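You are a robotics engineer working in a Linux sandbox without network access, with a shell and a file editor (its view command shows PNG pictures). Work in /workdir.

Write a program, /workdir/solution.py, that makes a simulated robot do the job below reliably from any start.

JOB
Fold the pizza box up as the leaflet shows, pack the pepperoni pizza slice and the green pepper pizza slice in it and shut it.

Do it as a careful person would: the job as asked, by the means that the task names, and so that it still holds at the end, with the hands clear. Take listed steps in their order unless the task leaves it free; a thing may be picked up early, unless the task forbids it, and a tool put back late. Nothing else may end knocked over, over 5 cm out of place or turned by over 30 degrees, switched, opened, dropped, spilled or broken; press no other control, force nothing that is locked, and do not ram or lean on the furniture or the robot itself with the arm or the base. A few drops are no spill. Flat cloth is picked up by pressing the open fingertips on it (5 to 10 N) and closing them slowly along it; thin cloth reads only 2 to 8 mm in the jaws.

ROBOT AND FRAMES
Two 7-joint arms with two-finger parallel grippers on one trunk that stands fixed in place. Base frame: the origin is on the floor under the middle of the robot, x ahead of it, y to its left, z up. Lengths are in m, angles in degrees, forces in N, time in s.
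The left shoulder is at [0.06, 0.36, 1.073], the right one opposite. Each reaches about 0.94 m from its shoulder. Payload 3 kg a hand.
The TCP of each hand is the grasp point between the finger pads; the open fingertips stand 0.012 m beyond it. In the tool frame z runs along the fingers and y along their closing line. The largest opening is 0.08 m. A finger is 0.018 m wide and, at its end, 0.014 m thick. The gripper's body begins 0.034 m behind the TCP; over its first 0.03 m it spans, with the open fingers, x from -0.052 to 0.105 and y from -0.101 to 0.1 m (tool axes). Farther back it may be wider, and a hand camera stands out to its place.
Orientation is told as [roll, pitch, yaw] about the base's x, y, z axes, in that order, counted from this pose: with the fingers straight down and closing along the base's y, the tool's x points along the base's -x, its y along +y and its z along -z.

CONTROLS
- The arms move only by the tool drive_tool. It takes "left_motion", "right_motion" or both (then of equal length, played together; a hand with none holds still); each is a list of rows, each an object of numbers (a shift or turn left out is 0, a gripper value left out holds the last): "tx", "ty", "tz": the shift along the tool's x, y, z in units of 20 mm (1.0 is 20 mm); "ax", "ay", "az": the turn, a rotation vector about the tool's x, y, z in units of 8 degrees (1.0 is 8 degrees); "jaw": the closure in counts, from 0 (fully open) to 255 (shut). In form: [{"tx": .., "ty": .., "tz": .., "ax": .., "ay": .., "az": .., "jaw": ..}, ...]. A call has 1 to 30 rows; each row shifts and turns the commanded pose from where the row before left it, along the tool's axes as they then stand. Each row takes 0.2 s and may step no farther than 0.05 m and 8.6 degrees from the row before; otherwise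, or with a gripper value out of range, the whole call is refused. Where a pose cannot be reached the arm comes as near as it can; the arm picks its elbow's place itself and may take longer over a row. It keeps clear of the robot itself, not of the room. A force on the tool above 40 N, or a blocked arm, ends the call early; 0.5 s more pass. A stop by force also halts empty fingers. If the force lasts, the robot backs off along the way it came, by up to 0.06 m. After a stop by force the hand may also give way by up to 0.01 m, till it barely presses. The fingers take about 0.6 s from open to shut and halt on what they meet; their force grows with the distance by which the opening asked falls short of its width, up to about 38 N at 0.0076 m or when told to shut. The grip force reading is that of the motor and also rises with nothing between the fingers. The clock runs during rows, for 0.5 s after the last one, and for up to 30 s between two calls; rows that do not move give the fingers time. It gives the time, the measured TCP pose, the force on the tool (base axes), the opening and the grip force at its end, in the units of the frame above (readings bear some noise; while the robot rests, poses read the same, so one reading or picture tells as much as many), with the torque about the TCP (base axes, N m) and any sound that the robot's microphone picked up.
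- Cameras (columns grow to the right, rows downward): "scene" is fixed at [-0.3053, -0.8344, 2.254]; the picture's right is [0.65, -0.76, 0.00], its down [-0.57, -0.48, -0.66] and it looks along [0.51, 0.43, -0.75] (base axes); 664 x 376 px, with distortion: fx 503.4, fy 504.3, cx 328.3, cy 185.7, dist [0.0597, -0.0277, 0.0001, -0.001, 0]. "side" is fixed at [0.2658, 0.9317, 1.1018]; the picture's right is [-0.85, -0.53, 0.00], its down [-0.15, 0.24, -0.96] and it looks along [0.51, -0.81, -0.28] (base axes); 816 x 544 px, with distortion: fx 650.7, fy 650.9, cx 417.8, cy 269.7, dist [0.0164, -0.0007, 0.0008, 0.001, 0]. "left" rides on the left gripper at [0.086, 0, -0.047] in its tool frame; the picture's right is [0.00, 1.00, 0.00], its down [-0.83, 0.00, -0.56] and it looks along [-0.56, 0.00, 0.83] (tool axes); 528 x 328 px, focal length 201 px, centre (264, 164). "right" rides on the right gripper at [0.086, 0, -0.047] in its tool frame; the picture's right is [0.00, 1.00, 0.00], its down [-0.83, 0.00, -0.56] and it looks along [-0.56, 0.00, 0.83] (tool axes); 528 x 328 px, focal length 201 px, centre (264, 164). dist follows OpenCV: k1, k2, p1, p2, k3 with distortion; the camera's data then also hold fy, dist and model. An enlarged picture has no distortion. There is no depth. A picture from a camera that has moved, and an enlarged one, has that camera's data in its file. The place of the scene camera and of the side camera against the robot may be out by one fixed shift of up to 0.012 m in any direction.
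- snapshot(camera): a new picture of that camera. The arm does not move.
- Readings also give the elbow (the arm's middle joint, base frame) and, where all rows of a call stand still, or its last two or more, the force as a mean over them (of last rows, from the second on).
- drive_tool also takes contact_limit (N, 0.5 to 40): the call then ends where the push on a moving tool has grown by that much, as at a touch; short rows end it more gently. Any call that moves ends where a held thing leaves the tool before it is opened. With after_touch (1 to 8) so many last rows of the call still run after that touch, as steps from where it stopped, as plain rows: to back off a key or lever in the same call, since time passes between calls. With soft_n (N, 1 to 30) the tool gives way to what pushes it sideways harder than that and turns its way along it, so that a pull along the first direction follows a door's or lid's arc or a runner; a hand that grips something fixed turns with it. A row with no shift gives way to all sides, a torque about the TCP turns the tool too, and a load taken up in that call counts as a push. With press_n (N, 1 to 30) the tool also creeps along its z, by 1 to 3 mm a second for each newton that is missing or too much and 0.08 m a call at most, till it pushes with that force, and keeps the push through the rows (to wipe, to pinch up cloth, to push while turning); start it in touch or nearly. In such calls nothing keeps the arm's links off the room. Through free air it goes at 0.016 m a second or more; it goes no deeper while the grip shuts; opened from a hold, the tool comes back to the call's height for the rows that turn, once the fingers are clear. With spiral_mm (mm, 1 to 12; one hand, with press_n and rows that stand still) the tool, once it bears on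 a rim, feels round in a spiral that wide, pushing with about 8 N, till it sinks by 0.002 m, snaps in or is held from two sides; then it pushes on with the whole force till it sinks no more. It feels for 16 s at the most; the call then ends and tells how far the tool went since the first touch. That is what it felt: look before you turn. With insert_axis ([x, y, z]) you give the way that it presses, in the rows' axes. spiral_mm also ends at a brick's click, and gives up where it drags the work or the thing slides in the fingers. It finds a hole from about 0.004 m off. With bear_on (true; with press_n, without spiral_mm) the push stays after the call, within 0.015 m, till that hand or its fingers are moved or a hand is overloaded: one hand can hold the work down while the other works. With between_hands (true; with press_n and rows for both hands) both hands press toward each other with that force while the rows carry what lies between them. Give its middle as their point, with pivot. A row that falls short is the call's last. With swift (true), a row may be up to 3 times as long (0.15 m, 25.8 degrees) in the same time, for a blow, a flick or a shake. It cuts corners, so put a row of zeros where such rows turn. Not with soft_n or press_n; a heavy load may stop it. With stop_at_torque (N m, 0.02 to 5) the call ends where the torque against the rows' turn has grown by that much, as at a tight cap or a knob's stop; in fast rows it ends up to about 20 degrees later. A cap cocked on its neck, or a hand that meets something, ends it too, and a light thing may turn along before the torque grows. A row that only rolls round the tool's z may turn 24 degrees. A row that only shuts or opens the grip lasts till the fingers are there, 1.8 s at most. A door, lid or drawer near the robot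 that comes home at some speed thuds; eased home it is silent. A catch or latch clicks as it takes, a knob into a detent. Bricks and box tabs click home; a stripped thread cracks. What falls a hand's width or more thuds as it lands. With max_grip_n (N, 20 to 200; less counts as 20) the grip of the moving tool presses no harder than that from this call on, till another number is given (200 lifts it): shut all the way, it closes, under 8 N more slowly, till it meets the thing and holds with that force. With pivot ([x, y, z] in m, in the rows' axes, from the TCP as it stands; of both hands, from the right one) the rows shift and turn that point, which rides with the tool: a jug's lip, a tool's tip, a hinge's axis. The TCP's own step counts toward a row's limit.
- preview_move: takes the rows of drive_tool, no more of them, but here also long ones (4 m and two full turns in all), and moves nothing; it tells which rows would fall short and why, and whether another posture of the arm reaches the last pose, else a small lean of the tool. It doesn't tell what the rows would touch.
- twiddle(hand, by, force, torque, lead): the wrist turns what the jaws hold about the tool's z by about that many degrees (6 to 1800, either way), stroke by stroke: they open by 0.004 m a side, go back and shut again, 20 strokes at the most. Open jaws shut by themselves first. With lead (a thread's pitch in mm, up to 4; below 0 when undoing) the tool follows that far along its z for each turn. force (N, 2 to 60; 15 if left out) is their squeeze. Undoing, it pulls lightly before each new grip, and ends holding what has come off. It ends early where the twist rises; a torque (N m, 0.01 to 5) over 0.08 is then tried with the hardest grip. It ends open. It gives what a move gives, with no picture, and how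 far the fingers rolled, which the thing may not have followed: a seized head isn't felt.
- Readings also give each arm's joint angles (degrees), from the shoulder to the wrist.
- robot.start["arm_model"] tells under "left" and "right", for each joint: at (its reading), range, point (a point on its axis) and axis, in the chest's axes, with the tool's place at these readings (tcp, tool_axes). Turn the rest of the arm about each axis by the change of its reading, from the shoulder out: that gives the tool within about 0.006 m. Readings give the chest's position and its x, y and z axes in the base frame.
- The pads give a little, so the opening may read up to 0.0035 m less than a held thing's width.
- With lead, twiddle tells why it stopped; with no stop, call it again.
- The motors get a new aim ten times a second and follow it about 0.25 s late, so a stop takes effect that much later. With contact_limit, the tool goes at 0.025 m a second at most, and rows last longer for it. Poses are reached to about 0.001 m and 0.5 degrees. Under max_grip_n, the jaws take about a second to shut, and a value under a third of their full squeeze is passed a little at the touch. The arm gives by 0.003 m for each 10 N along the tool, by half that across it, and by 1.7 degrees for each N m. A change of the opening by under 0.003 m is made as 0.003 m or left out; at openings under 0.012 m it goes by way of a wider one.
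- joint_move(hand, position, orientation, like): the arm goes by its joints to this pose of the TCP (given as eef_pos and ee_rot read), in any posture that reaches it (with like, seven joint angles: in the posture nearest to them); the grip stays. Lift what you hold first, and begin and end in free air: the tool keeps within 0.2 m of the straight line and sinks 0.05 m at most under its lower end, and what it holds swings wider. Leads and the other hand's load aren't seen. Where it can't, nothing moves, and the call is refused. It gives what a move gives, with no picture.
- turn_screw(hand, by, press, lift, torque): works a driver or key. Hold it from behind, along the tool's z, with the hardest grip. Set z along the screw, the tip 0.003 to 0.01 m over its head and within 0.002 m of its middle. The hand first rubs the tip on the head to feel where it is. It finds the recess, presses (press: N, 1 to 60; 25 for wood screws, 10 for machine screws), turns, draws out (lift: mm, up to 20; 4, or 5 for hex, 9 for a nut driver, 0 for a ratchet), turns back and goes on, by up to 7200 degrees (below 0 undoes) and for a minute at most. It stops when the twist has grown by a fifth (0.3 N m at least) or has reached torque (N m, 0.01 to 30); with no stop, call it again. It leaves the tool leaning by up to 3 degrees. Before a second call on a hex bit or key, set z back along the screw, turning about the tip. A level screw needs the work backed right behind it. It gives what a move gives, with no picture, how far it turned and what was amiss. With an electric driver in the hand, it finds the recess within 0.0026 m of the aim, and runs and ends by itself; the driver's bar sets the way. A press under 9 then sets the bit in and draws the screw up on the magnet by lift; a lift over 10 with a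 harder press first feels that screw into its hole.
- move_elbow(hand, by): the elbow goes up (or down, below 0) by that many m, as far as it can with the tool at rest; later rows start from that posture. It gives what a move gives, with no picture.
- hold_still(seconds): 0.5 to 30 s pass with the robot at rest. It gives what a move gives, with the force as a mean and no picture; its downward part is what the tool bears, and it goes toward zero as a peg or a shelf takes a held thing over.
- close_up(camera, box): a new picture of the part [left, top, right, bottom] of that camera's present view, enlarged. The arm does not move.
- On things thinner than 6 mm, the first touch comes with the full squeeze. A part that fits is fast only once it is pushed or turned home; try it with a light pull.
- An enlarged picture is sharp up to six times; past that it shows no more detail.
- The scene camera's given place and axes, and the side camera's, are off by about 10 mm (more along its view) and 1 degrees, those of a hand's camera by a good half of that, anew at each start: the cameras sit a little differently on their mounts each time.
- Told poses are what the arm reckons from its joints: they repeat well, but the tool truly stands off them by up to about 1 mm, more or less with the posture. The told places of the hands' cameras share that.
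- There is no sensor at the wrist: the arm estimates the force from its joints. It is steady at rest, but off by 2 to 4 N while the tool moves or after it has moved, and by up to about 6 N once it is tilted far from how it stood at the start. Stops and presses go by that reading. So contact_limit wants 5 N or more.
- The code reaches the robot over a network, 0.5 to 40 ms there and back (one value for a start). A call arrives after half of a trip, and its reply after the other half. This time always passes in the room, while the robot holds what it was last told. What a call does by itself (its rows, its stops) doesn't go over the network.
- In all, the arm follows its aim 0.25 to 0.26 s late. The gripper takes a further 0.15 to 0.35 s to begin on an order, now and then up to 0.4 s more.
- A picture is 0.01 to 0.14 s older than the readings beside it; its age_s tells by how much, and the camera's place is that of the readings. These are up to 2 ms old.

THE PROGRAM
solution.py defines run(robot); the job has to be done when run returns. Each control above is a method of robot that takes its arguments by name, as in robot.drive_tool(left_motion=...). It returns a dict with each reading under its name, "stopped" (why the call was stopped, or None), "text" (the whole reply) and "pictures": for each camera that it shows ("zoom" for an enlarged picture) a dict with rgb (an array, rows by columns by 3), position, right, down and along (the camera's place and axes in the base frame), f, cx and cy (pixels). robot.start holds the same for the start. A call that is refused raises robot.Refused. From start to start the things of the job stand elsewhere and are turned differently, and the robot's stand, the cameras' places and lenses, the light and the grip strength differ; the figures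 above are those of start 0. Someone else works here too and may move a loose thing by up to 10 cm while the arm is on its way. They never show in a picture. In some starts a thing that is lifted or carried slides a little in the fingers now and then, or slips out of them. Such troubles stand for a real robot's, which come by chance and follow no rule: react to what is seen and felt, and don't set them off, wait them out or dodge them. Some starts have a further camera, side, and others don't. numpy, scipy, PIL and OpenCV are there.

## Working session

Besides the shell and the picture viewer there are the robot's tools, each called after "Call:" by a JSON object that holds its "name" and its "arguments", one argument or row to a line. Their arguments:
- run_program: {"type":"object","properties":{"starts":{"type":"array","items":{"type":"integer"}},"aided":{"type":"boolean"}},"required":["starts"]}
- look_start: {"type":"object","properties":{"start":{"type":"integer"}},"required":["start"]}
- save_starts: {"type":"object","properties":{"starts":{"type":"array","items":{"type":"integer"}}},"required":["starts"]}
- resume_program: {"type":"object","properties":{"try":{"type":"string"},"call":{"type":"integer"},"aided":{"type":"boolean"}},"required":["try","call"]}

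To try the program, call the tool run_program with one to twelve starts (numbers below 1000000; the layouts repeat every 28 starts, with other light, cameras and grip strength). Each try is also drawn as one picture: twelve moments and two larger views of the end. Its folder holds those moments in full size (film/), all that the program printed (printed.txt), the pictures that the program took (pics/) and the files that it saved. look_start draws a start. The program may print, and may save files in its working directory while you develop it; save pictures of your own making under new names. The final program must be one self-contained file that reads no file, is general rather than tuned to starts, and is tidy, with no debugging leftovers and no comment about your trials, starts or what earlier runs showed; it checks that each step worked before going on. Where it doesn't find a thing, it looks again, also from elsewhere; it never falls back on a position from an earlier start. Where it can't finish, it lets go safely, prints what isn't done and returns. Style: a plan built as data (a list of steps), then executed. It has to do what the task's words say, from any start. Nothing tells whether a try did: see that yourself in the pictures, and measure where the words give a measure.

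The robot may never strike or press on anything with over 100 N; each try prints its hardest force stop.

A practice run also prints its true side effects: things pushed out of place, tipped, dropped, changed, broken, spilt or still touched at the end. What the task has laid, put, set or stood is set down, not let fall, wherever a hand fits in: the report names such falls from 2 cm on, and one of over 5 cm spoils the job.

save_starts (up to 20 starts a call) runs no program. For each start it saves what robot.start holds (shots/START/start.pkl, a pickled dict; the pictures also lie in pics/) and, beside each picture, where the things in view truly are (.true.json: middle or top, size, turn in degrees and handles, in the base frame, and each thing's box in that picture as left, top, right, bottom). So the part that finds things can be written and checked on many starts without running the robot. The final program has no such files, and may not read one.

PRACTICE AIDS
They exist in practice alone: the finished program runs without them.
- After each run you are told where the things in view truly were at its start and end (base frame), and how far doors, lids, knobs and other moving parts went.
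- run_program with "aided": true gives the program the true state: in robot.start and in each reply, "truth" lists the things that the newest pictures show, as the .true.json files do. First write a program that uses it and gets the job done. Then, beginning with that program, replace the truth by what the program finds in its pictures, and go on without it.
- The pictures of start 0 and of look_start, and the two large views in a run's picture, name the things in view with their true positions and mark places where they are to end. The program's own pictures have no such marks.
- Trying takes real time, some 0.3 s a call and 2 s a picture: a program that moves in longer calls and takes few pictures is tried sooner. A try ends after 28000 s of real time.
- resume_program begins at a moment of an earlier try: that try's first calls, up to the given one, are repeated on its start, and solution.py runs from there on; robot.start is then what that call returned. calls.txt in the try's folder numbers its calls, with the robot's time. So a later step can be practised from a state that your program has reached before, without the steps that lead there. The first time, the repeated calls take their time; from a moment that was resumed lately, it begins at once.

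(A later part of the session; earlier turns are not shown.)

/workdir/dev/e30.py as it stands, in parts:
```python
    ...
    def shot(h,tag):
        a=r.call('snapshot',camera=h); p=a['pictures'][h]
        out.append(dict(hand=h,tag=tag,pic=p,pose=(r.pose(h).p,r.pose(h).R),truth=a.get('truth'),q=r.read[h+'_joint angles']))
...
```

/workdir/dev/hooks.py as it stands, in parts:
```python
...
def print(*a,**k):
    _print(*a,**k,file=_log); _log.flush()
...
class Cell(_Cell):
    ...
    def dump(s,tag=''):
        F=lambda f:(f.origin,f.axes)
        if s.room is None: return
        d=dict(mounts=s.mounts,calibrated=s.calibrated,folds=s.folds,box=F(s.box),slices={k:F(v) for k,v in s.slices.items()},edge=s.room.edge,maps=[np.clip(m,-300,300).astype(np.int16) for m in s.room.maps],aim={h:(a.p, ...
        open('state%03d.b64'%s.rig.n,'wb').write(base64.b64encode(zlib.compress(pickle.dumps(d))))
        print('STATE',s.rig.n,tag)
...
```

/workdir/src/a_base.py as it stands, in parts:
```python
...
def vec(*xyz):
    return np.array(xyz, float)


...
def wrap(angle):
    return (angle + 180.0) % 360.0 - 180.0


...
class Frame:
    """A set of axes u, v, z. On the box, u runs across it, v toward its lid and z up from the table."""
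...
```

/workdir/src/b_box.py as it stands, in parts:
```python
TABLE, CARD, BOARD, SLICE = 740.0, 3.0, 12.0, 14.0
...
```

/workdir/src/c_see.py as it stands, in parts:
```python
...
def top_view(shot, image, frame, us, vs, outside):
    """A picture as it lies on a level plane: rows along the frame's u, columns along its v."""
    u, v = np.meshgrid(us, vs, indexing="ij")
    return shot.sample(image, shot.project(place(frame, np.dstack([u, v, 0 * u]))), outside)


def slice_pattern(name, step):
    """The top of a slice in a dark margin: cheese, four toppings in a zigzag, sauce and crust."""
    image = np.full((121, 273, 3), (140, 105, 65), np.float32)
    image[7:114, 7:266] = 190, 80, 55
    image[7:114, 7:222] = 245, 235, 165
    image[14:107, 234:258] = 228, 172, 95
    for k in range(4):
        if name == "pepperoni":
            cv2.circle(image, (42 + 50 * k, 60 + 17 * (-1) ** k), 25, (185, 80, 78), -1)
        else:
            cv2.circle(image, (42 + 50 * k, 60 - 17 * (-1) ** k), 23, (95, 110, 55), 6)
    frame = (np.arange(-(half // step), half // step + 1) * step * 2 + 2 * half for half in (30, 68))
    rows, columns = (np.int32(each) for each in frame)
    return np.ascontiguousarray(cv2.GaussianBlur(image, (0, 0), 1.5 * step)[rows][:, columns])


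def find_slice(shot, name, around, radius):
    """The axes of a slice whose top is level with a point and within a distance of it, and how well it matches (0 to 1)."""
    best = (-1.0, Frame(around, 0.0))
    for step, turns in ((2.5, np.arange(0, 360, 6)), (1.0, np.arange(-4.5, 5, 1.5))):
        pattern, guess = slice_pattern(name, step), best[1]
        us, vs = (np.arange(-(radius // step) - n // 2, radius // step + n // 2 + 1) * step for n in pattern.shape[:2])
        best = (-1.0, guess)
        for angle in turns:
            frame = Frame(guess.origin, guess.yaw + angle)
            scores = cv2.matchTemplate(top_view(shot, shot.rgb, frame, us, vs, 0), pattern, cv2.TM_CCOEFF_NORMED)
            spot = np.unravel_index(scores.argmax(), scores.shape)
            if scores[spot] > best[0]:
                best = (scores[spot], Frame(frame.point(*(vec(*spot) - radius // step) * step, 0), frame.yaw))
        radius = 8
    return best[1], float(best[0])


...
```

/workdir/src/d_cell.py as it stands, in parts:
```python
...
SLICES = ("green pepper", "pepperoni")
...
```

```bash
cd /workdir && cat src/g_lid.py src/h_pack.py; cat dev/hooks.py dev/mk.sh dev/sum.sh dev/e41.py dev/e42.py
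```

```text
NEAR_PINCH, FAR_PINCH = Pinch("right", -1, -40, 90, 20), Pinch("left", 1, -20, 90, 0)
TIP = 98.0
RAISED = {"back wall": 35.0, "lid": -2.0}
UNSURE_LID = {"back wall": 8.0, "lid": 3.0}


class Tipper(Pinch):
    """A pinch that stands the tray on its back end, so that the table bends the back wall's crease and spares the lid's."""

    def tipped(self, box, angle):
        on_end, upright = (self.pose(box.turned(vec(0, 96.5, 1.5), U, -each)) for each in (angle, min(angle, 92)))
        return on_end.shifted(Z * (upright.p - on_end.p))

    def stroke(self):
        return self.hand, [self.tipped(LOCAL, angle) for angle in (0, 50, TIP)]

    def tip(self, cell, end):
        start = np.degrees(Rotation.from_matrix(cell.rig.aim[self.hand].R @ self.pose(cell.box).R.T).magnitude())
        cell.rig.move(self.hand, *(self.tipped(cell.box, angle) for angle, in between([(start,), (end,)], 3)))

    def set_down(self, cell):
        self.tip(cell, 0)
        super().set_down(cell)


TIPPER = Tipper("left", -1, -32, -90, 15)


def lid_strokes(cell):
    return [TIPPER.stroke()]


def raise_lid(cell):
    """Creases the back wall by tipping the tray over it. When the tray comes down again, the wall lifts the lid."""
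    hand = TIPPER.hand
    cell.aside(other(hand))
    TIPPER.take(cell, [cell.box.turned(vec(0, 96.5, 1.5), U, -angle) for angle in (50, TIP)])
    for angle in (45, TIP):
        TIPPER.tip(cell, angle)
        note(cell, hand, angle)
    cell.rig.wait(10)
    note(cell, hand, "held")
    TIPPER.check(cell)
    cell.folds.update(RAISED)
    TIPPER.release(cell)
    note(cell, hand, "free")
    cell.inspect(hand, UNSURE_LID, [swung(8)])


# The lid's rims: where the jaws take each, how they point, and how far it is bent to stay half folded.
RIM_GRIPS = {"flap": ((5, 349), tool(-(cos(20) * V + sin(20) * U), U), 113.0),
             "right wing": ((102, 282), tool(-(cos(70) * V + sin(70) * U), V), 100.0),
             "left wing": ((-102, 282), tool(-(cos(70) * V - sin(70) * U), V), 100.0)}


def rim_pose(box, folds, name, angle, gap=None):
    at, R, _ = RIM_GRIPS[name]
    return panel(box, name, {**folds, name: angle}).pose((*at, 1.5), R, gap=gap)


def rim_strokes(cell, name, pinch):
    over = RIM_GRIPS[name][2]
    poses = [rim_pose(LOCAL, cell.folds, name, share * over).back(off) for share, off in ((0, 60), (0.58, 60), (0.58, 0), (1, 0))]
    return [pinch.stroke(), (other(pinch.hand), poses)]


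def bend_rim(cell, name, pinch):
    """One hand holds the tray while the other takes a wing or the flap by its faces and bends it past square."""
    rig, hand, over, start = cell.rig, other(pinch.hand), RIM_GRIPS[name][2], cell.angle(name)
    cell.aside(hand)
    pinch.take(cell)
    pinch.press(cell, 8)

    def at(angle, gap=None):
        return rim_pose(cell.box, cell.folds, name, angle, gap)

    cell.travel(hand, at(start, 70).back(60), [at(over / 2), at(over)])
    rig.move(hand, at(start), step=15)
    rig.jaws(hand, 0, 7)
    note(cell, hand, "pinch")
    if not 0.8 < rig.gap(hand) < 6:
        raise Trouble("the jaws missed the %s" % name)
    rig.move(hand, *(at(angle) for angle in np.linspace(start, over, 20)))
    rig.wait(8)
    note(cell, hand, "over")
    if rig.gap(hand) < 0.8:
        raise Trouble("the %s slipped out of the jaws" % name)
    rig.move(hand, *(at(angle) for angle in np.linspace(over, 0.58 * over, 7)))
    rig.jaws(hand, 30, 4)
    rig.move(hand, rig.aim[hand].back(60), step=20)
    cell.folds[name] = 0.58 * over
    cell.park(hand)
    pinch.release(cell)
    cell.look(pinch.hand, UNSURE_LID, [{name: start}])


def swung(angle):
    """The folds of the back wall and lid when the lid has been swung up by an angle in all."""
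    wall = np.interp(angle, (0, 97, 115, 125), (0, 84, 89, 90))
    return {"back wall": wall, "lid": angle - wall}


def lid_shape(angle, wings, flap=65.5):
    return {**swung(angle), "left wing": wings, "right wing": wings, "flap": flap}


LID_SHAPES = [*(lid_shape(angle, 58.0) for angle in (45, 70, 95)), *(lid_shape(angle, 88.0) for angle in (125, 150, 170)), lid_shape(180, 88.0, 90.0)]


def cradle(box, s, angle, rest):
    """The shut fingers against a wing's outer face, pressing it the squarer the farther the lid has swung."""
    share = np.interp(angle, (80, 112), (0, 1))
    wing, R = rest + (93 - rest) * share, turn(V, -97 * s) @ turn(U, 15) @ tool(Z, -s * U)
    normal = vec(s * sin(wing), 0, -cos(wing))
    spot = min((vec(x, y, 12) for x in (-9, 9) for y in (-14, 14)), key=lambda corner: R @ corner @ normal)
    at = vec(s * (87 + 24 * cos(wing) - 1.5 * min(1, 3 * share)), 283, 1.5 + 24 * sin(wing)) + 1.5 * normal
    return panel(box, "lid", swung(angle)).pose(at, R, spot, 0)


def tuck_strokes(cell):
    strokes = [(hand, [cradle(LOCAL, s, angle, 58).back(off) for angle, off in ((30, 40), (90, 0), (152, 15))]) for hand, s in zip(HANDS, (1, -1))]
    return strokes + [("right", [block_pose(LOCAL, 35)]), ("left", [astride(LOCAL, 62, 80, 22, 20), astride(LOCAL, 88, 60, 0, 0)])]


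def tuck_wings(cell, end=152.0):
    """Both hands swing the lid over by its wings and squeeze these so that they go down inside the side walls."""
    rig, signs = cell.rig, {"left": 1, "right": -1}
    cell.inspect("left", UNSURE_LID)
    start = cell.angle(*LID) - 8

    def at(hand, angle):
        return cradle(cell.box, signs[hand], angle, cell.folds[SIDES[signs[hand]] + " wing"])

    for hand in HANDS:
        cell.travel(hand, at(hand, start).back(40), [at(hand, 90), at(hand, end)], 30)
    rig.play({hand: rig.line(hand, [at(hand, start)], 12) for hand in HANDS})
    for stop in (80, 135, end):
        if stop > start:
            rig.play({hand: [at(hand, angle) for angle in np.arange(stop, start, -2.5)[::-1]] for hand in HANDS})
            start = stop
            for hand in HANDS: note(cell, hand, stop)
    rig.wait(5)
    cell.folds.update(swung(end), **{"left wing": 88.0, "right wing": 88.0})
    rig.play({hand: rig.line(hand, [at(hand, end).back(15)], 5) for hand in HANDS})
    rig.play({hand: rig.line(hand, [at(hand, end).back(60).shifted(160 * Z)], 25) for hand in HANDS})
    cell.park("right")
    cell.inspect("left", {"back wall": 3.0, "lid": 12.0}, LID_SHAPES[:4])


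def block_pose(box, out=0.0, z=30.0):
    """The fingertips behind the back wall, so that the box cannot slide back."""
    return box.pose((0, 98 + out, z), grip(-90, (U, -28)), (-9, 0, 12), 70)


def astride(box, lid, gap, beyond, lean):
    """One finger on the lid and the other before its flap, a distance beyond the flap's crease."""
    R = turn(U, lean) @ tool(Z, U)
    at = (0, 327.7 + beyond, gap * sin(lean))
    return panel(box, "lid", {"back wall": 90.0, "lid": lid}).pose(at, R, (0, np.sign(R[1, 1]) * gap / 2, 12), gap)


def shut_lid(cell):
    """Draws the flap in with one finger, while the other presses the lid down till the flap is behind the front wall."""
    rig, hand, blocker = cell.rig, "left", "right"
    cell.inspect(hand, {"lid": 5.0})
    box, start = cell.box, min(cell.angle(*LID) - 94, 62)
    cell.aside(hand)
    cell.travel(blocker, block_pose(box, 35, 160))
    rig.move(blocker, block_pose(box, 35, 110), block_pose(box, 15))
    rig.move(blocker, block_pose(box, 0.5), step=5)
    keys = [(start, 80, 22, 20), (66, 80, 21, 20), (68, 50, -6.5, 20), (76, 50, -6.5, 20), (82, 50, -6.5, 20), (83, 60, 4, 12), (88, 60, 0, 0)]
    cell.travel(hand, astride(box, *keys[0]).shifted(110 * Z), [astride(box, *keys[-1])])
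    rig.move(hand, astride(box, *keys[0]), step=15)
    for pair in zip(keys, keys[1:]):
        rig.move(hand, *(astride(box, *key) for key in between(pair, (1.5, 5, 5, 2))), step=4)
        note(cell, hand, pair[1])
    rig.wait(5)
    cell.folds.update({"back wall": 90.0, "lid": 90.0, "flap": 90.0})
    rig.shift(hand, 12 * Z, step=4)
    rig.shift(hand, 120 * Z)
    cell.park(hand)
    rig.move(blocker, block_pose(box, 20), block_pose(box, 35, 130), step=15)
    cell.park(blocker)
    cell.inspect(hand, {"back wall": 3.0, "lid": 5.0}, LID_SHAPES[4:6])


PLACES = (45.0, -31.0)
OVER_WALL, SUNK = 63.0, 3.0


class Clasp:
    """The right hand's light hold on a slice, by its long sides. A slice is soft and sinks slowly in such a hold, so it is carried briskly."""

    hand = "right"

    def __init__(self, yaw, along=0.0, lean=0.0, tilt=0.0):
        self.yaw, self.along, self.lean, self.tilt = yaw, along, lean, tilt
        self.name, self.rest = None, None

    def pose(self, where, up=0.0, gap=None):
        """The jaws across a slice, their lowest corner a little above what it lies on."""
        R = grip(self.yaw, (U, self.lean), (V, self.tilt))
        drop = (R @ (vec(0, 0, 12) - lowest(R, 66)))[2]
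        return where.pose((0, self.along, drop + up + 2 - SLICE), R, gap=gap)

    def spare(self, cell, where):
        pose = self.pose(where)
        return cell.rig.arms[self.hand].spare(pose.p, pose.R[:, 2])

    def felt(self, cell):
        return cell.rig.squeeze(self.hand) > 0.45

    def take(self, cell, name, then):
        """Comes down over a slice and closes in small steps, till the jaws just bear on it."""
        rig, seen = cell.rig, cell.slices[name]
        cell.travel(self.hand, self.pose(seen, 70, 70), [self.pose(seen), self.pose(then)])
        where, score = spot_slice(cell, name, seen.origin, 20)
        if score < MATCH or np.linalg.norm((where.origin - seen.origin)[:2]) > 12 or abs(wrap(where.yaw - seen.yaw)) > 10:
            raise Trouble("the %s slice has been moved" % name)
        rig.move(self.hand, self.pose(where, 25), step=20)
        rig.move(self.hand, self.pose(where, 4), step=6)
        rig.move(self.hand, rig.settle(self.hand, self.pose(where, 3))(self.pose(where)), step=2)
        cell.hold, self.name, self.rest = self, name, where
        for gap in (62, 58, 54.7, 51.3, 48):
            if gap > 50 or not self.felt(cell):
                rig.jaws(self.hand, gap, 4)
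        note(cell, self.hand, "clasp")
        return where

    def draw(self, cell, goal):
        """Draws the slice along what it lies on."""
        cell.rig.move(self.hand, self.pose(self.rest, 2), self.pose(goal, 2), step=10)
        self.rest = goal

    def carry(self, cell, goal):
        """Takes the slice up, over the box's walls and down to a little above a goal, in one move."""
        aim = cell.rig.aim[self.hand]
        off, up, over = aim.shifted(8 * Z), *(self.pose(each, TABLE + OVER_WALL + SLICE - each.origin[2]) for each in (self.rest, goal))
        path = aim.towards(off, 4, 8) + off.towards(up, 18, 8) + up.towards(over, 35, 8) + [over] + over.towards(self.pose(goal, 18), 16, 8)
        cell.rig.play({self.hand: path})
        self.rest = goal
        note(cell, self.hand, "carried")

    def set_down(self, cell):
        """Lowers the slice to where it may rest. Empty jaws stay above it, as it may have slipped out and lie there."""
        rig, low, cell.hold = cell.rig, self.pose(self.rest, SUNK), None
        cell.slices[self.name] = self.rest
        height = rig.aim[self.hand].p[2] - low.p[2]
        if height > 20:
            rig.move(self.hand, low.shifted(height * Z), low.shifted(15 * Z), step=25)
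        if height > 0 and self.felt(cell):
            rig.move(self.hand, low, step=5)

    def release(self, cell):
        self.set_down(cell)
        note(cell, self.hand, "down")
        cell.rig.jaws(self.hand, 60, 4)
        cell.rig.shift(self.hand, 65 * Z, step=20)


def spot_slice(cell, name, around, radius):
    """A slice near a point in a new picture, and how well it matches. It lies on the board, on the table or in the box."""
    shot = cell.view(cell.shoot(Clasp.hand))
    found, score = max((find_slice(shot, name, vec(*around[:2], TABLE + level + SLICE), radius) for level in (BOARD, 0)), key=lambda each: each[1])
    if np.abs(cell.box.local(found.origin)[:2]).max() < 90:
        found, score = find_slice(shot, name, vec(*found.origin[:2], TABLE + CARD + SLICE), 12)
    print("SLICE", name, found.origin, found.yaw, "%.2f" % score, slicerr(cell, name, found))
    return found, score


def sight_slice(cell, name):
    """Looks at a slice from nearby. If it is not there, looks round there, along the way to the box and in the box, from several sides."""
    hand, last = Clasp.hand, cell.slices[name].origin

    def look(spot, height, radius, swing=0):
        yaw = np.degrees(np.arctan2(*(spot - cell.rig.arms[hand].points[1])[1::-1]))
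        cell.travel(hand, cell.within(hand, Pose((*spot[:2], TABLE + height), grip(yaw + swing), 80)))
        found, score = spot_slice(cell, name, spot, radius)
        return found if score > MATCH else None

    searches = [(last, 260, 200), ((last + cell.box.origin) / 2, 290, 400, 35), (cell.box.origin, 240, 200), (last, 300, 450, -35)]
    found = look(last, 155, 60)
    while found is None and searches:
        rough = look(*searches.pop(0))
        found = rough and look(rough.origin, 155, 40)
    if found is None:
        raise Trouble("the %s slice is not to be seen" % name)
    cell.slices[name] = found
    return found


def fetch_slice(cell, name):
    """Takes a far slice by its near end with a leaning hand, and draws it along the board to where the hand can stand over it."""
    where, shoulder = cell.slices[name], cell.rig.arms[Clasp.hand].points[1]
    near = np.sign(where.local(shoulder)[1])
    clasps = [Clasp(90 * near, along * near, -lean * near, tilt) for along in (25, 45) for lean in range(10, 36, 5) for tilt in (-6, 0, 6)]
    clasp = min(clasps, key=lambda each: lack(each.spare(cell, where), 25, 5) + abs(each.lean) / 20 + abs(each.tilt) / 3 + abs(each.along) / 50)
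    vacated = next(iter(cell.packed.values()), where).origin
    toward = (shoulder - where.origin) * (1, 1, 0)
    for share in np.linspace(0, 1, 11):
        goal = Frame(where.origin + share * (vacated - where.origin) * (1, 1, 0) + 22 * toward / np.linalg.norm(toward), where.yaw)
        if Clasp(90).spare(cell, goal) > 30:
            break
    print("FETCH", clasp.__dict__, clasp.spare(cell, where), goal.origin, Clasp(90).spare(cell, goal))
    clasp.take(cell, name, goal)
    clasp.draw(cell, goal)
    clasp.release(cell)


def slice_place(box, v, yaw=90):
    """Where a slice is to lie in the box, turned so that a clasp's jaws close along the box."""
    return Frame(box.point(0, v, CARD + SLICE + 0.7), box.yaw - yaw)


def pack_strokes(cell):
    return [(Clasp.hand, [Clasp(90).pose(slice_place(LOCAL, v))]) for v in PLACES[len(cell.packed):]]


def pack_slice(cell):
    """Lays the nearer of the slices that are left into the box, and sees that it lies there."""
    hand, v = Clasp.hand, PLACES[len(cell.packed)]
    name = max((each for each in SLICES if each not in cell.packed), key=lambda each: Clasp(90).spare(cell, cell.slices[each]))
    cell.aside(other(hand))
    for _ in range(3):
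        where = sight_slice(cell, name)
        if Clasp(90).spare(cell, where) > 5:
            break
        fetch_slice(cell, name)
    clasp = Clasp(min((-90, 90), key=lambda yaw: abs(wrap(where.yaw + yaw - 40))))
    goal = slice_place(cell.box, v, clasp.yaw)
    where = clasp.take(cell, name, goal)
    clasp.carry(cell, goal)
    clasp.release(cell)
    cell.rig.move(hand, clasp.pose(slice_place(cell.box, 10, clasp.yaw), 135, 80), step=20)
    cell.look(hand)
    found, score = spot_slice(cell, name, cell.box.origin, 70)
    cell.slices[name] = found if score > MATCH else where
    off = np.abs([*cell.box.local(found.origin)[:2] - (0, v), wrap(2 * (found.yaw - goal.yaw)) / 2])
    print("PLACED", off)
    if score < MATCH or (off > (24, 18, 14)).any():
        raise Trouble("the %s slice does not lie in its place in the box" % name)
    cell.packed[name] = where
    if len(cell.packed) == len(SLICES):
        cell.room.low = BOARD

# ---------------- dev only ----------------
import pickle, sys, time
from PIL import Image
_log=open('log.txt','w'); _print=print
def print(*a,**k):
    _print(*a,**k,file=_log); _log.flush()
np.set_printoptions(suppress=True,linewidth=220,precision=1)
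def _seg(a,b,n=8): return a+(b-a)*np.linspace(0,1,n)[:,None]
HB=[((-9,9),(-54,54),(-5,12)),((-24,24),(-101,101),(-60,-34)),((-31,31),(-103,103),(-108,-60)),((-53,-28),(-18,18),(-80,-43)),((75,108),(-17,17),(-81,-48))]
def _boxpts(bx,d=12):
    g=[np.linspace(a,b,max(2,int((b-a)/d)+1)) for a,b in bx]
    return np.stack(np.meshgrid(*g),-1).reshape(-1,3)
HP=np.vstack([_boxpts(b) for b in HB[1:]])
def spheres(arm,q):
    P,A,p,R=arm.forward(np.array(q,float)); z=R[:,2]
    S=[np.c_[_seg(P[0],P[2]),[65]*8],np.c_[_seg(P[2],P[3],3),[68]*3],np.c_[_seg(P[3],P[4],10),[58]*10],np.c_[_seg(P[4],p-210*z,3),[55]*3],np.c_[_seg(p-250*z,p-150*z,4),[52,52,48,44]]]
    b=-arm.outward*A[5]; f=(P[3]-P[4])/np.linalg.norm(P[3]-P[4])
    S.append(np.array([[*(P[4]+75*b),55],[*(P[4]+85*b+50*f),40],[*(P[4]+80*b+100*f),35],[*(P[4]+55*b+160*f),40]]))
    return np.vstack(S),p,R
def boxdist(pts,p,R,gap):
    L=(pts-p)@R; out=[]
    for i,b in enumerate(HB):
        b=np.array(b,float)
        if i==0: b[1]=(-gap/2-24,gap/2+24); b[2]=(-34,12)
        d=np.maximum(b[:,0]-L,L-b[:,1]); out.append(np.linalg.norm(np.maximum(d,0),axis=1)+np.minimum(d.max(1),0))
    return np.min(out,0)
def clearance(rig):
    S={h:spheres(rig.arms[h],rig.read[h+'_joint angles']) for h in HANDS}
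    a,b=S['left'][0],S['right'][0]
    arm=(np.linalg.norm(a[:,None,:3]-b[None,:,:3],axis=2)-a[:,3:]-b[:,3]).min()
    hand=1e9
    for h,o in(('left','right'),('right','left')):
        s,p,R=S[h]; s2,p2,R2=S[o]
        hand=min(hand,(boxdist(s2[:,:3],p,R,rig.gap(h))-s2[:,3]).min(),boxdist(HP@R2.T+p2,p,R,rig.gap(h)).min())
    return round(arm),round(hand)
def tableclear(arm,q,edge=430):
    S=spheres(arm,q)[0]; return round(float((np.hypot(np.maximum(S[:,2]-740,0),np.maximum(edge-S[:,0],0))-S[:,3]).min()))
def handclear(P,g):
    out=1e9
    for h,o in(('left','right'),('right','left')):
        z=P[o].R[:,2]; p=P[o].p
        out=min(out,boxdist(HP@P[o].R.T+p,P[h].p,P[h].R,g[h]).min(),(boxdist(_seg(p-250*z,p-150*z,4),P[h].p,P[h].R,g[h])-[52,52,48,44]).min())
    return out
HIDE=[]; TIMES=Counter()
import base64,zlib,os
_Rig=Rig
SHORT=lambda k:k.replace('left ','L').replace('right ','R').replace('front ','f').replace('back ','b').replace('lid w','w').replace('lid f','f').replace(' ','')
class Rig(_Rig):
    def __init__(s,robot):
        s.T={}; s.k=0; s.cams={}; s.n=N0; s.robot=robot; s.aided='truth' in robot.start or AIDED
        st=dict(robot.start)
        s.eat(st)
        if 'left_eef_pos' not in st or 'chest position' not in st: st.update(robot.hold_still(seconds=0.5)); s.n+=1
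        st.setdefault('arm_model',ARM_MODEL)
        class P: pass
        p=P(); p.start=st
        _Rig.__init__(s,p); s.robot=robot
    def eat(s,r):
        for t in r.get('truth',[]) or []: s.T[t['name'].replace('pizza box ','')]=t; t['n']=s.n
    def call(s,name,**a):
        t=time.time()
        try: r=_Rig.call(s,name,**a); TIMES[name]+=time.time()-t; TIMES['n'+name]+=1
        except s.robot.Refused as e:
            s.n+=1; print('REFUSED',s.n,name,str(e)[:200]); raise
        s.n+=1; s.eat(r)
        if r.get('stopped'): print('STOP',s.n,name,r['stopped'][:60],[(s.force(h).round(),round(s.gap(h),1)) for h in HANDS if h+' hand' in r['stopped']])
        for l in r['text'].split('\n'):
            if 'out of reach' in l: print('SHORT',s.n,l[:160])
            if 'sound' in l or 'heard' in l: print('SOUND',s.n,l[:100])
        if name in('drive_tool','joint_move'):
            c=clearance(s)
            c=(*c,*[tableclear(s.arms[h],s.read[h+'_joint angles']) for h in HANDS])
            if min(c)<6: print('CLEAR',s.n,c)
        return r
    def play(s,paths,**o):
        n=max(map(len,paths.values())); g={h:s.gap(h) for h in HANDS}; worst=1e9
        for i in range(n):
            P={h:(paths[h][min(i,len(paths[h])-1)] if h in paths else s.aim[h]) for h in HANDS}
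            for h in HANDS: g[h]=g[h] if P[h].gap is None else P[h].gap
            if np.linalg.norm(P['left'].p-P['right'].p)<330: worst=min(worst,handclear(P,g))
        if worst<6: print('HANDS near',s.n,round(worst))
        return _Rig.play(s,paths,**o)
    def zoom(s,cam,P,rad):
        if cam not in s.cams: s.cams[cam]=s.call('snapshot',camera=cam)['pictures'][cam]
        pic=s.cams[cam]
        d=P/1000-pic['position']; z=d@pic['along']
        u=pic['cx']+pic['f']*(d@pic['right'])/z; v=pic['cy']+pic['f']*(d@pic['down'])/z; r=pic['f']*rad/1000/z
        H,W=pic['rgb'].shape[:2]; ru=r*W/H
        return s.call('close_up',camera=cam,box=[int(max(0,u-ru)),int(max(0,v-r)),int(min(W,u+ru)),int(min(H,v+r))])['pictures']['zoom']
    def save(s,img,tag):
        Image.fromarray(img).save('v%03d_%s.png'%(s.n,str(tag).replace(' ','')))
    def true(s):
        M={'pizza box':(0,0),'right side':(91.5,0),'left side':(-91.5,0),'front wall':(0,-96.5),'back wall':(0,96.5)}
        ks=[k for k in M if k in s.T and s.T[k]['n']==s.n]
        if len(ks)<2: return None
        A=np.array([M[k] for k in ks]);Q=1000*np.array([s.T[k].get('pivot',s.T[k]['centre'])[:2] for k in ks]);a=A-A.mean(0);q=Q-Q.mean(0)
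        th=np.degrees(np.arctan2((a[:,0]*q[:,1]-a[:,1]*q[:,0]).sum(),(a*q).sum()))
        return Frame((*(Q.mean(0)-turn(Z,th)[:2,:2]@A.mean(0)),740),th)
    def angles(s):
        return ' '.join('%s=%d'%(SHORT(k),round(t['now'])) for k,t in sorted(s.T.items()) if "now" in t and t['n']==s.n and abs(t["now"])>1.5 and not any(x in k for x in HIDE))
def boxerr(cell):
    T=cell.rig.true()
    return '' if T is None else 'err %s'%np.r_[T.local(cell.box.origin)[:2],wrap(cell.box.yaw-T.yaw)]
def slicerr(cell,name,f):
    t=cell.rig.T.get(name+' pizza slice')
    if not t or t['n']!=cell.rig.n: return ''
    T=Frame(1000*np.array(t['centre']),t['yaw']); return 'err %s'%np.r_[T.local(f.origin),wrap(f.yaw-T.yaw)]
VERBOSE=0; PEEK=None
def note(cell,h,tag,extra=''):
    r=cell.rig; B=cell.box; p=r.pose(h); t=''
    if not VERBOSE: return
    if PEEK and r.aided:
        r.save(r.zoom(PEEK[0],B.point(*PEEK[1]),PEEK[2])['rgb'],tag); t=boxerr(cell)+' '+r.angles()
    print(' ',r.n,tag,h[0],np.ravel(extra) if len(extra) else B.local(p.p+12*p.R[:,2]),'e',(p.p-r.aim[h].p)@B.axes,'F',(r.force(h)@B.axes).round(),'w %.1f %.0f'%(r.gap(h),r.read[h+'_grip_force']),t)
_Cell=Cell
class Cell(_Cell):
    def __init__(s,robot):
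        _Cell.__init__(s,robot)
        if STATE:
            d=pickle.loads(zlib.decompress(base64.b64decode(STATE)))
            F=lambda x: Frame(*x)
            s.mounts,s.calibrated,s.folds=d['mounts'],d['calibrated'],d['folds']; s.box=F(d['box']); s.slices={k:F(v) for k,v in d['slices'].items()}
            s.room=Room.__new__(Room); s.room.edge=d['edge']; s.room.maps=[m.astype(np.float32) for m in d['maps']]
            s.rig.aim={h:Pose(*d['aim'][h]) for h in HANDS}; s.__dict__.update(d['more']); s.packed={k:F(v) for k,v in d.get('packed',{}).items()}
            if len(s.packed)==2: s.room.low=BOARD
    def dump(s,tag=''):
        F=lambda f:(f.origin,f.axes)
        if s.room is None: return
        d=dict(mounts=s.mounts,calibrated=s.calibrated,folds=s.folds,box=F(s.box),slices={k:F(v) for k,v in s.slices.items()},edge=s.room.edge,maps=[np.clip(m,-300,300).astype(np.int16) for m in s.room.maps],aim={h:(a.p,a.R,a.gap) for h,a in s.rig.aim.items()},more={k:v for k,v in s.__dict__.items() if k in('done',)},packed={k:F(v) for k,v in s.packed.items()})
        open('state%03d.b64'%s.rig.n,'wb').write(base64.b64encode(zlib.compress(pickle.dumps(d))))
        print('STATE',s.rig.n,tag)
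    def shoot(s,hand):
        shot=_Cell.shoot(s,hand)
        if s.box is not None:
            T=s.rig.true()
            pickle.dump(dict(hand=hand,pic=dict(rgb=shot.rgb.astype(np.uint8),f=shot.f,cx=shot.centre[0]+.5,cy=shot.centre[1]+.5,position=shot.origin/1000,right=shot.axes[:,0],down=shot.axes[:,1],along=shot.axes[:,2]),tcp=shot.tcp,mount=s.mounts[hand],box=(s.box.origin,s.box.axes),folds=dict(s.folds),true=T and (T.origin,T.axes),T=dict(s.rig.T),n=s.rig.n),open('shot%03d.pkl'%s.rig.n,'wb'))
        return shot
    def calibrate(s,hand):
        _Cell.calibrate(s,hand); print('CAL',s.rig.n,hand,s.mounts[hand],boxerr(s))
    def look(s,hand,*a,**k):
        B=s.box
        try: _Cell.look(s,hand,*a,**k)
        except Trouble:
            print('LOST',s.rig.n,hand,sum(s.fits.values()),s.rig.angles()); raise
        d=np.linalg.norm(s.box.origin-B.origin)+2*abs(wrap(s.box.yaw-B.yaw))
        print('LOOK',s.rig.n,hand[0],np.r_[s.box.origin[:2],s.box.yaw].round(),'moved %.1f'%d,boxerr(s),sum(s.fits.values()),' '.join('%s=%d'%(SHORT(k),round(v)) for k,v in sorted(s.folds.items()) if abs(v)>1.5 and not any(x in k for x in HIDE)),'|',s.rig.angles())
STOP_AT=None
class Enough(Exception): pass
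def begin(cell,step):
    cell.dump(step.words)
    if STOP_AT and STOP_AT in step.words: raise Enough()
    if cell.angle('inner wall')>85: HIDE[:]=['ear','front wall','inner','top','side']
_run=run
def run(robot):
    t=time.time()
    try: _run(robot); print('TIMES',round(time.time()-t),round(time.process_time()),{k:round(v) for k,v in TIMES.items()})
    except Enough: print('ENOUGH')
    except Exception:
        import traceback; print('CRASH',traceback.format_exc())
#!/bin/bash
# mk.sh driver.py [statefile]
cd /workdir; { cat src/[a-y]_*.py dev/armmodel.txt
if [ -n "$2" ]; then echo "STATE='$(cat $2)'; N0=$((10#$(basename $2 .b64 | tr -d a-z))); AIDED=True"; else echo "STATE=None; N0=0; AIDED=False"; fi
cat dev/hooks.py $1; } > solution.py; python3 -m py_compile solution.py
#!/bin/bash
# sum.sh N : brief log of the last N runs
cd /workdir; for d in $(ls -d runs/* | tail -$1); do echo "== $d"; python3 - $d <<'P'
import sys,re
worst=0;st=''
for l in open(sys.argv[1]+'/log.txt'):
    l=l.rstrip()
    if l.startswith('STATE'): st=l; continue
    if l.startswith('MERIT'):
        m=[int(x) for x in re.findall(r'-?\d+',l)]
        if max(m[1:])<=m[0]+8: continue
    if l.startswith('LOOK'):
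        e=re.search(r'err \[(.*?)\]',l); mv=float(re.search(r'moved ([\d.]+)',l).group(1)); g,w=map(int,re.search(r'\[ *(\d+) +(\d+)\] ',l[l.index('moved'):]).groups())
        e=[abs(float(x)) for x in e.group(1).split()] if e else [0,0,0]
        if max(e[:2])<3.5 and e[2]<1 and mv<10 and w<0.1*g: continue
    if l.startswith('SLICE'):
        continue
    if l.startswith('SOUND') and 'click' in l: continue
    if st: print(st[6:]); st=''
    print('   ',l[:170])
P
done
VERBOSE=1; STOP_AT='other side'; GOES=2
VERBOSE=1; PEEK=('scene',(-30,-90,40),110); STOP_AT='raise'; GOES=1
```

```bash
cd /workdir && cat dev/q2.py dev/p4.py dev/q1.py; ls runs | tail -20; ls shots | head -40; df -h . | tail -1
```

```text
exec(open('/workdir/dev/q1.py').read())
data=[]
for f in sorted(glob.glob('/workdir/runs/0[7-9]*/shot*.pkl')+glob.glob('/workdir/runs/1*/shot*.pkl')):
    d=pickle.load(open(f,'rb'))
    for name in SLICES:
        t=d['T'].get(name+' pizza slice')
        if not t or t['n']!=d['n']: continue
        F=Frame(1000*np.array(t['centre'])+5*Z,t['yaw'])
        shot=Shot(d['hand'],d['pic'],d['tcp']).corrected(d['mount'])
        c=shot.project(place(F,np.array([(u,v,0) for u in(-25,25) for v in(-65,65)],float)))
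        if (c<3).any() or (c>(524,324)).any(): continue
        dist=np.linalg.norm(shot.origin-F.origin)
        data.append(dict(f=f.split('runs/')[1],name=name,F=F,shot=shot,dist=dist,hand=d['hand']))
import os; os.makedirs('/tmp/o',exist_ok=True); os.chdir('/tmp/o')
import glob
exec(''.join(open(f).read() for f in sorted(glob.glob('/workdir/src/[a-y]_*.py')))+open('/workdir/dev/armmodel.txt').read()+'STATE=None;N0=0;AIDED=False\n'+open('/workdir/dev/hooks.py').read())
print=_print
d=pickle.load(open('/workdir/shots/1/start.pkl','rb'))
class _R: start=d
rig=Rig(_R)
src=open('/workdir/dev/offl.py').read()
exec(src[src.index('def clear2'):])
exec(open('/workdir/dev/p4.py').read())
import glob
def load(run,n):
    d=pickle.load(open(glob.glob(f'/workdir/runs/{run}*/shot{n:03d}.pkl')[0],'rb'))
    d['shot']=Shot(d['hand'],d['pic'],d['tcp']); d['B']=Frame(*d['box']); d['TB']=d['true'] and Frame(*d['true'])
    M={'lid flap':'flap','left lid wing':'left wing','right lid wing':'right wing'}
    d['tf']={M.get(k,k):t['now'] for k,t in d['T'].items() if 'now' in t}
    return d
def err(B,T): return np.r_[T.local(B.origin)[:2],wrap(B.yaw-T.yaw)]
def draw(shot,box,folds,k=2,col=(255,0,255)):
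    im=cv2.resize(shot.rgb.astype(np.uint8),None,fx=k,fy=k,interpolation=cv2.INTER_CUBIC)
    for name,fr in panels(box,folds).items():
        for z in (0,3):
            p=(shot.project(place(fr,np.array([(u,v,z) for u,v in PANELS[name][3]],float)))+0.5)*k-0.5
            cv2.polylines(im,[np.int32(np.clip(p,-3000,3000)*16)],True,col if z else (0,255,0),1,cv2.LINE_AA,4)
    return im
def show(ims,n=2): cv2.imwrite('/workdir/dev/a.png',np.vstack([np.hstack((ims+[0*ims[0]]*n)[i:i+n]) for i in range(0,len(ims),n)])[...,::-1])
073_start24
073_start6
074_start12
074_start6
075_start1
076_start1
077_start1
078_start1
079_start1
080_start0
080_start1
080_start11
080_start16
080_start3
080_start4
081_start0
081_start16
081_start3
081_start4
082_start1
0
1
10
11
12
13
14
15
16
17
18
19
2
20
21
22
23
24
25
26
27
3
4
5
6
7
8
9
/dev/vda        252G  3.8G   78G   5% /
```

```bash
cd /workdir && python3 - <<'E'
import re
p='src/c_see.py'; s=open(p).read()
s=s.replace('''def slice_pattern(name, step):
    """The top of a slice in a dark margin: cheese, four toppings in a zigzag, sauce and crust."""''','''HUES = np.float32([(0, 1, 0), (1.5, -1.5, 0), (0, 0.7, -0.7)])


def slice_pattern(name, step):
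    """The top of a slice in a dark margin: cheese, four toppings in a zigzag, sauce and crust."""''')
s=s.replace('''    best = (-1.0, Frame(around, 0.0))
    for step, turns in''','''    best, image = (-1.0, Frame(around, 0.0)), cv2.transform(shot.rgb, HUES)
    for step, turns in''')
s=s.replace("pattern, guess = slice_pattern(name, step), best[1]","pattern, guess = cv2.transform(slice_pattern(name, step), HUES), best[1]")
s=s.replace("top_view(shot, shot.rgb, frame, us, vs, 0), pattern","top_view(shot, image, frame, us, vs, 0), pattern")
open(p,'w').write(s)
E
cat > /tmp/t1.py <<'E'
exec(open('/workdir/dev/q2.py').read())
import time
far=[d for d in data if d['dist']>380]
print(len(data),len(far))
seen=set(); out=[]
for d in far:
    key=(d['f'].split('/')[0].split('_')[1],d['name'],d['hand'],round(d['dist']/25))
    if key in seen: continue
    seen.add(key)
    if len(out)>90: break
    f,sc=find_slice(d['shot'],d['name'],vec(720,-100,TABLE+BOARD+SLICE),420)
    e=np.linalg.norm((f.origin-d['F'].origin)[:2]); 
    out.append((round(d['dist']),d['name'][:5],d['hand'][0],round(sc,2),round(e),round(wrap(f.yaw-d['F'].yaw)),d['f']))
for o in sorted(out): print(*o)
E
time python3 /tmp/t1.py
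```

```text
670 463
383 green l 0.74 2 0 075_start1/shot453.pkl
383 peppe l 0.76 3 1 070_start1/shot017.pkl
397 peppe r 0.8 11 0 073_start12/shot001.pkl
400 peppe r 0.8 4 0 070_start1/shot162.pkl
404 peppe l 0.31 140 177 071_start16/shot384.pkl
409 peppe r 0.84 3 0 072_start2/shot001.pkl
411 green l 0.55 304 1 071_start3/shot359.pkl
418 peppe l 0.36 24 178 071_start16/shot373.pkl
421 peppe r 0.31 45 -79 071_start21/shot462.pkl
422 green l 0.58 239 92 071_start21/shot361.pkl
438 peppe r 0.81 7 -1 071_start3/shot181.pkl
440 green r 0.66 16 0 071_start0/shot178.pkl
445 peppe r 0.84 3 -1 072_start6/shot001.pkl
446 peppe r 0.74 16 0 071_start0/shot180.pkl
448 peppe r 0.78 2 -1 071_start21/shot447.pkl
449 peppe r 0.87 1 0 070_start1/shot008.pkl
459 green r 0.71 18 -1 071_start16/shot202.pkl
462 peppe l 0.48 7 -1 071_start3/shot348.pkl
464 green r 0.76 2 0 072_start1/shot001.pkl
467 peppe l 0.75 3 -1 071_start3/shot017.pkl
476 green r 0.57 311 90 071_start3/shot460.pkl
482 peppe l 0.7 17 0 071_start0/shot017.pkl
484 peppe l 0.32 37 -36 071_start16/shot018.pkl
485 green r 0.74 3 0 071_start0/shot008.pkl
485 peppe r 0.66 15 0 071_start16/shot204.pkl
486 peppe l 0.58 7 -1 071_start21/shot246.pkl
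495 peppe r 0.73 6 -1 071_start21/shot205.pkl
497 green l 0.8 11 0 071_start16/shot007.pkl
501 green r 0.73 1 0 072_start2/shot001.pkl
501 peppe r 0.87 4 -1 071_start3/shot008.pkl
502 green r 0.78 2 0 070_start1/shot008.pkl
504 green l 0.68 6 0 070_start1/shot017.pkl
507 peppe l 0.44 8 -1 071_start21/shot017.pkl
511 green l 0.65 7 0 071_start0/shot171.pkl
518 green r 0.7 5 0 070_start1/shot162.pkl
522 green l 0.6 241 12 071_start16/shot209.pkl
524 green l 0.53 215 -168 071_start21/shot350.pkl
527 green r 0.59 368 -78 071_start21/shot205.pkl
527 peppe l 0.4 17 -1 071_start21/shot013.pkl
527 peppe r 0.54 4 -1 071_start3/shot179.pkl
528 peppe r 0.78 6 1 071_start0/shot008.pkl
529 peppe l 0.32 215 107 071_start3/shot196.pkl
530 green r 0.71 6 0 072_start6/shot001.pkl
532 peppe r 0.68 11 0 071_start21/shot203.pkl
539 peppe r 0.4 5 1 070_start1/shot160.pkl
540 green r 0.77 10 -1 071_start16/shot008.pkl
540 peppe l 0.52 16 0 070_start1/shot013.pkl
544 peppe l 0.44 10 -1 071_start3/shot257.pkl
545 green l 0.78 8 0 071_start0/shot007.pkl
548 green r 0.72 2 -1 071_start3/shot457.pkl
549 peppe l 0.45 2 -1 071_start21/shot196.pkl
552 peppe l 0.46 12 0 071_start0/shot171.pkl
555 green r 0.78 8 0 071_start21/shot008.pkl
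562 green l 0.57 319 -24 071_start21/shot017.pkl
566 green l 0.53 184 8 071_start16/shot233.pkl
569 peppe l 0.52 18 0 071_start0/shot013.pkl
570 peppe r 0.83 12 0 071_start16/shot008.pkl
574 peppe l 0.56 8 -2 071_start3/shot013.pkl
576 peppe l 0.68 8 0 071_start16/shot007.pkl
577 peppe l 0.45 5 0 071_start21/shot235.pkl
581 green l 0.58 360 -176 071_start3/shot225.pkl
583 green l 0.58 317 -78 071_start21/shot246.pkl
586 green r 0.77 7 -1 071_start3/shot008.pkl
589 green l 0.55 411 118 071_start3/shot017.pkl
591 peppe l 0.4 22 1 071_start0/shot253.pkl
591 peppe l 0.48 6 -1 071_start3/shot172.pkl
593 peppe l 0.52 2 0 071_start16/shot014.pkl
594 green l 0.54 318 170 071_start21/shot278.pkl
604 peppe l 0.3 249 143 071_start21/shot007.pkl
613 peppe l 0.78 14 0 071_start0/shot007.pkl
616 green r 0.66 8 -1 071_start3/shot179.pkl
620 peppe r 0.34 193 -6 071_start21/shot008.pkl
623 green l 0.54 583 130 070_start1/shot013.pkl
624 peppe l 0.81 4 -1 071_start3/shot007.pkl
626 peppe l 0.42 8 0 071_start16/shot209.pkl
627 green r 0.56 201 -56 071_start21/shot203.pkl
628 green l 0.64 10 -2 071_start3/shot013.pkl
630 green r 0.57 456 -148 070_start1/shot160.pkl
637 peppe l 0.33 366 -136 071_start21/shot215.pkl
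639 green l 0.58 377 -179 071_start3/shot172.pkl
643 peppe l 0.79 2 1 070_start1/shot007.pkl
652 green l 0.57 352 -75 071_start21/shot013.pkl
664 green l 0.59 335 90 070_start1/shot221.pkl
668 green l 0.71 4 0 071_start21/shot007.pkl
674 green l 0.58 330 -179 071_start3/shot185.pkl
693 green l 0.57 472 102 070_start1/shot172.pkl
693 peppe l 0.27 194 -30 071_start16/shot233.pkl
710 green l 0.54 561 120 071_start3/shot007.pkl
733 green l 0.7 3 0 070_start1/shot007.pkl
1298 peppe l 0.36 609 96 071_start3/shot438.pkl
1338 green l 0.59 497 -99 071_start21/shot440.pkl
real	2m35.239s
user	2m18.464s
sys	0m22.217s
```

```bash
cd /workdir && cat > /tmp/t2.py <<'E'
exec(open('/workdir/dev/q2.py').read())
import random
random.seed(1)
def inner(shot,name,fr):
    pat=cv2.transform(slice_pattern(name,1.0),HUES)[7:-7,7:-7]
    us,vs=(np.arange(-2-n//2,2+n//2+1)*1.0 for n in pat.shape[:2])
    im=top_view(shot,cv2.transform(shot.rgb,HUES),fr,us,vs,0)
    return cv2.matchTemplate(im,np.ascontiguousarray(pat),cv2.TM_CCOEFF_NORMED).max()
out=[]
near=[d for d in data if d['dist']<=380]; far=[d for d in data if d['dist']>380 and d['dist']<750]
random.shuffle(near); random.shuffle(far)
for d in near[:110]+far[:70]:
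    for name in SLICES:
        if name!=d['name'] and d['dist']>380: continue
        if d['dist']>380: f,sc=find_slice(d['shot'],name,vec(720,-100,TABLE+BOARD+SLICE),420)
        else: f,sc=find_slice(d['shot'],name,d['F'].origin+vec(10,-10,0),40)
        t=d['F']
        e=np.linalg.norm((f.origin-t.origin)[:2]); ok=name==d['name'] and e<25 and abs(wrap(f.yaw-t.yaw))<10
        out.append((name,ok,d['dist']>380,round(d['dist']),round(sc,2),round(float(inner(d['shot'],name,f)),2),round(e),d['name'],d['f']))
pickle.dump(out,open('/tmp/out.pkl','wb'))
for name in SLICES:
    for far in (False,True):
        for ok in (True,False):
            s=[(o[4],o[5]) for o in out if o[0]==name and o[1]==ok and o[2]==far]
            if s:
                s=np.array(s); print(name,'far' if far else 'near',ok,len(s),np.percentile(s[:,0],[0,5,25,50,95,100]).round(2).tolist(),np.percentile(s[:,1],[0,5,25,50,95,100]).round(2).tolist())
E
time python3 /tmp/t2.py
```

```text
green pepper near True 51 [0.45, 0.55, 0.66, 0.71, 0.79, 0.8] [0.47, 0.6, 0.7, 0.72, 0.76, 0.77]
green pepper near False 59 [0.3, 0.32, 0.34, 0.38, 0.48, 0.53] [0.16, 0.3, 0.36, 0.38, 0.53, 0.6]
green pepper far True 12 [0.58, 0.6, 0.65, 0.72, 0.77, 0.77] [0.52, 0.56, 0.69, 0.75, 0.78, 0.78]
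green pepper far False 16 [0.54, 0.54, 0.56, 0.57, 0.6, 0.61] [0.54, 0.55, 0.57, 0.58, 0.63, 0.63]
pepperoni near True 49 [0.42, 0.63, 0.71, 0.77, 0.81, 0.83] [0.39, 0.7, 0.77, 0.8, 0.84, 0.87]
pepperoni near False 61 [0.21, 0.23, 0.26, 0.28, 0.31, 0.35] [0.07, 0.17, 0.24, 0.29, 0.35, 0.41]
pepperoni far True 31 [0.4, 0.44, 0.5, 0.69, 0.85, 0.87] [0.34, 0.42, 0.55, 0.78, 0.88, 0.88]
pepperoni far False 11 [0.31, 0.31, 0.31, 0.33, 0.45, 0.46] [0.27, 0.29, 0.31, 0.35, 0.44, 0.46]
real	2m24.749s
user	2m10.382s
sys	0m18.448s
```

```bash
cd /workdir && python3 - <<'E'
s=open('/tmp/t2.py').read()
s=s.replace('''[7:-7,7:-7]
    us,vs=(np.arange(-2-n//2,2+n//2+1)*1.0 for n in pat.shape[:2])
    im=top_view(shot,cv2.transform(shot.rgb,HUES),fr,us,vs,0)
''','''[6:-6,7:108]
    us,vs=np.arange(-26,27.),np.arange(-63,42.)
    im=top_view(shot,cv2.transform(shot.rgb,HUES),fr,us,vs,0)
''')
open('/tmp/t2.py','w').write(s)
E
time python3 /tmp/t2.py
```

```text
green pepper near True 51 [0.45, 0.55, 0.66, 0.71, 0.79, 0.8] [0.18, 0.48, 0.6, 0.63, 0.7, 0.7]
green pepper near False 59 [0.3, 0.32, 0.34, 0.38, 0.48, 0.53] [-0.03, -0.0, 0.01, 0.04, 0.13, 0.19]
green pepper far True 12 [0.58, 0.6, 0.65, 0.72, 0.77, 0.77] [0.32, 0.43, 0.59, 0.62, 0.7, 0.72]
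green pepper far False 16 [0.54, 0.54, 0.56, 0.57, 0.6, 0.61] [-0.07, -0.02, 0.0, 0.02, 0.08, 0.09]
pepperoni near True 49 [0.42, 0.63, 0.71, 0.77, 0.81, 0.83] [0.37, 0.73, 0.81, 0.83, 0.87, 0.89]
pepperoni near False 61 [0.21, 0.23, 0.26, 0.28, 0.31, 0.35] [-0.05, 0.11, 0.24, 0.29, 0.38, 0.45]
pepperoni far True 31 [0.4, 0.44, 0.5, 0.69, 0.85, 0.87] [0.4, 0.48, 0.58, 0.78, 0.9, 0.9]
pepperoni far False 11 [0.31, 0.31, 0.31, 0.33, 0.45, 0.46] [0.26, 0.26, 0.32, 0.37, 0.48, 0.49]
real	2m23.356s
user	2m9.943s
sys	0m17.531s
```

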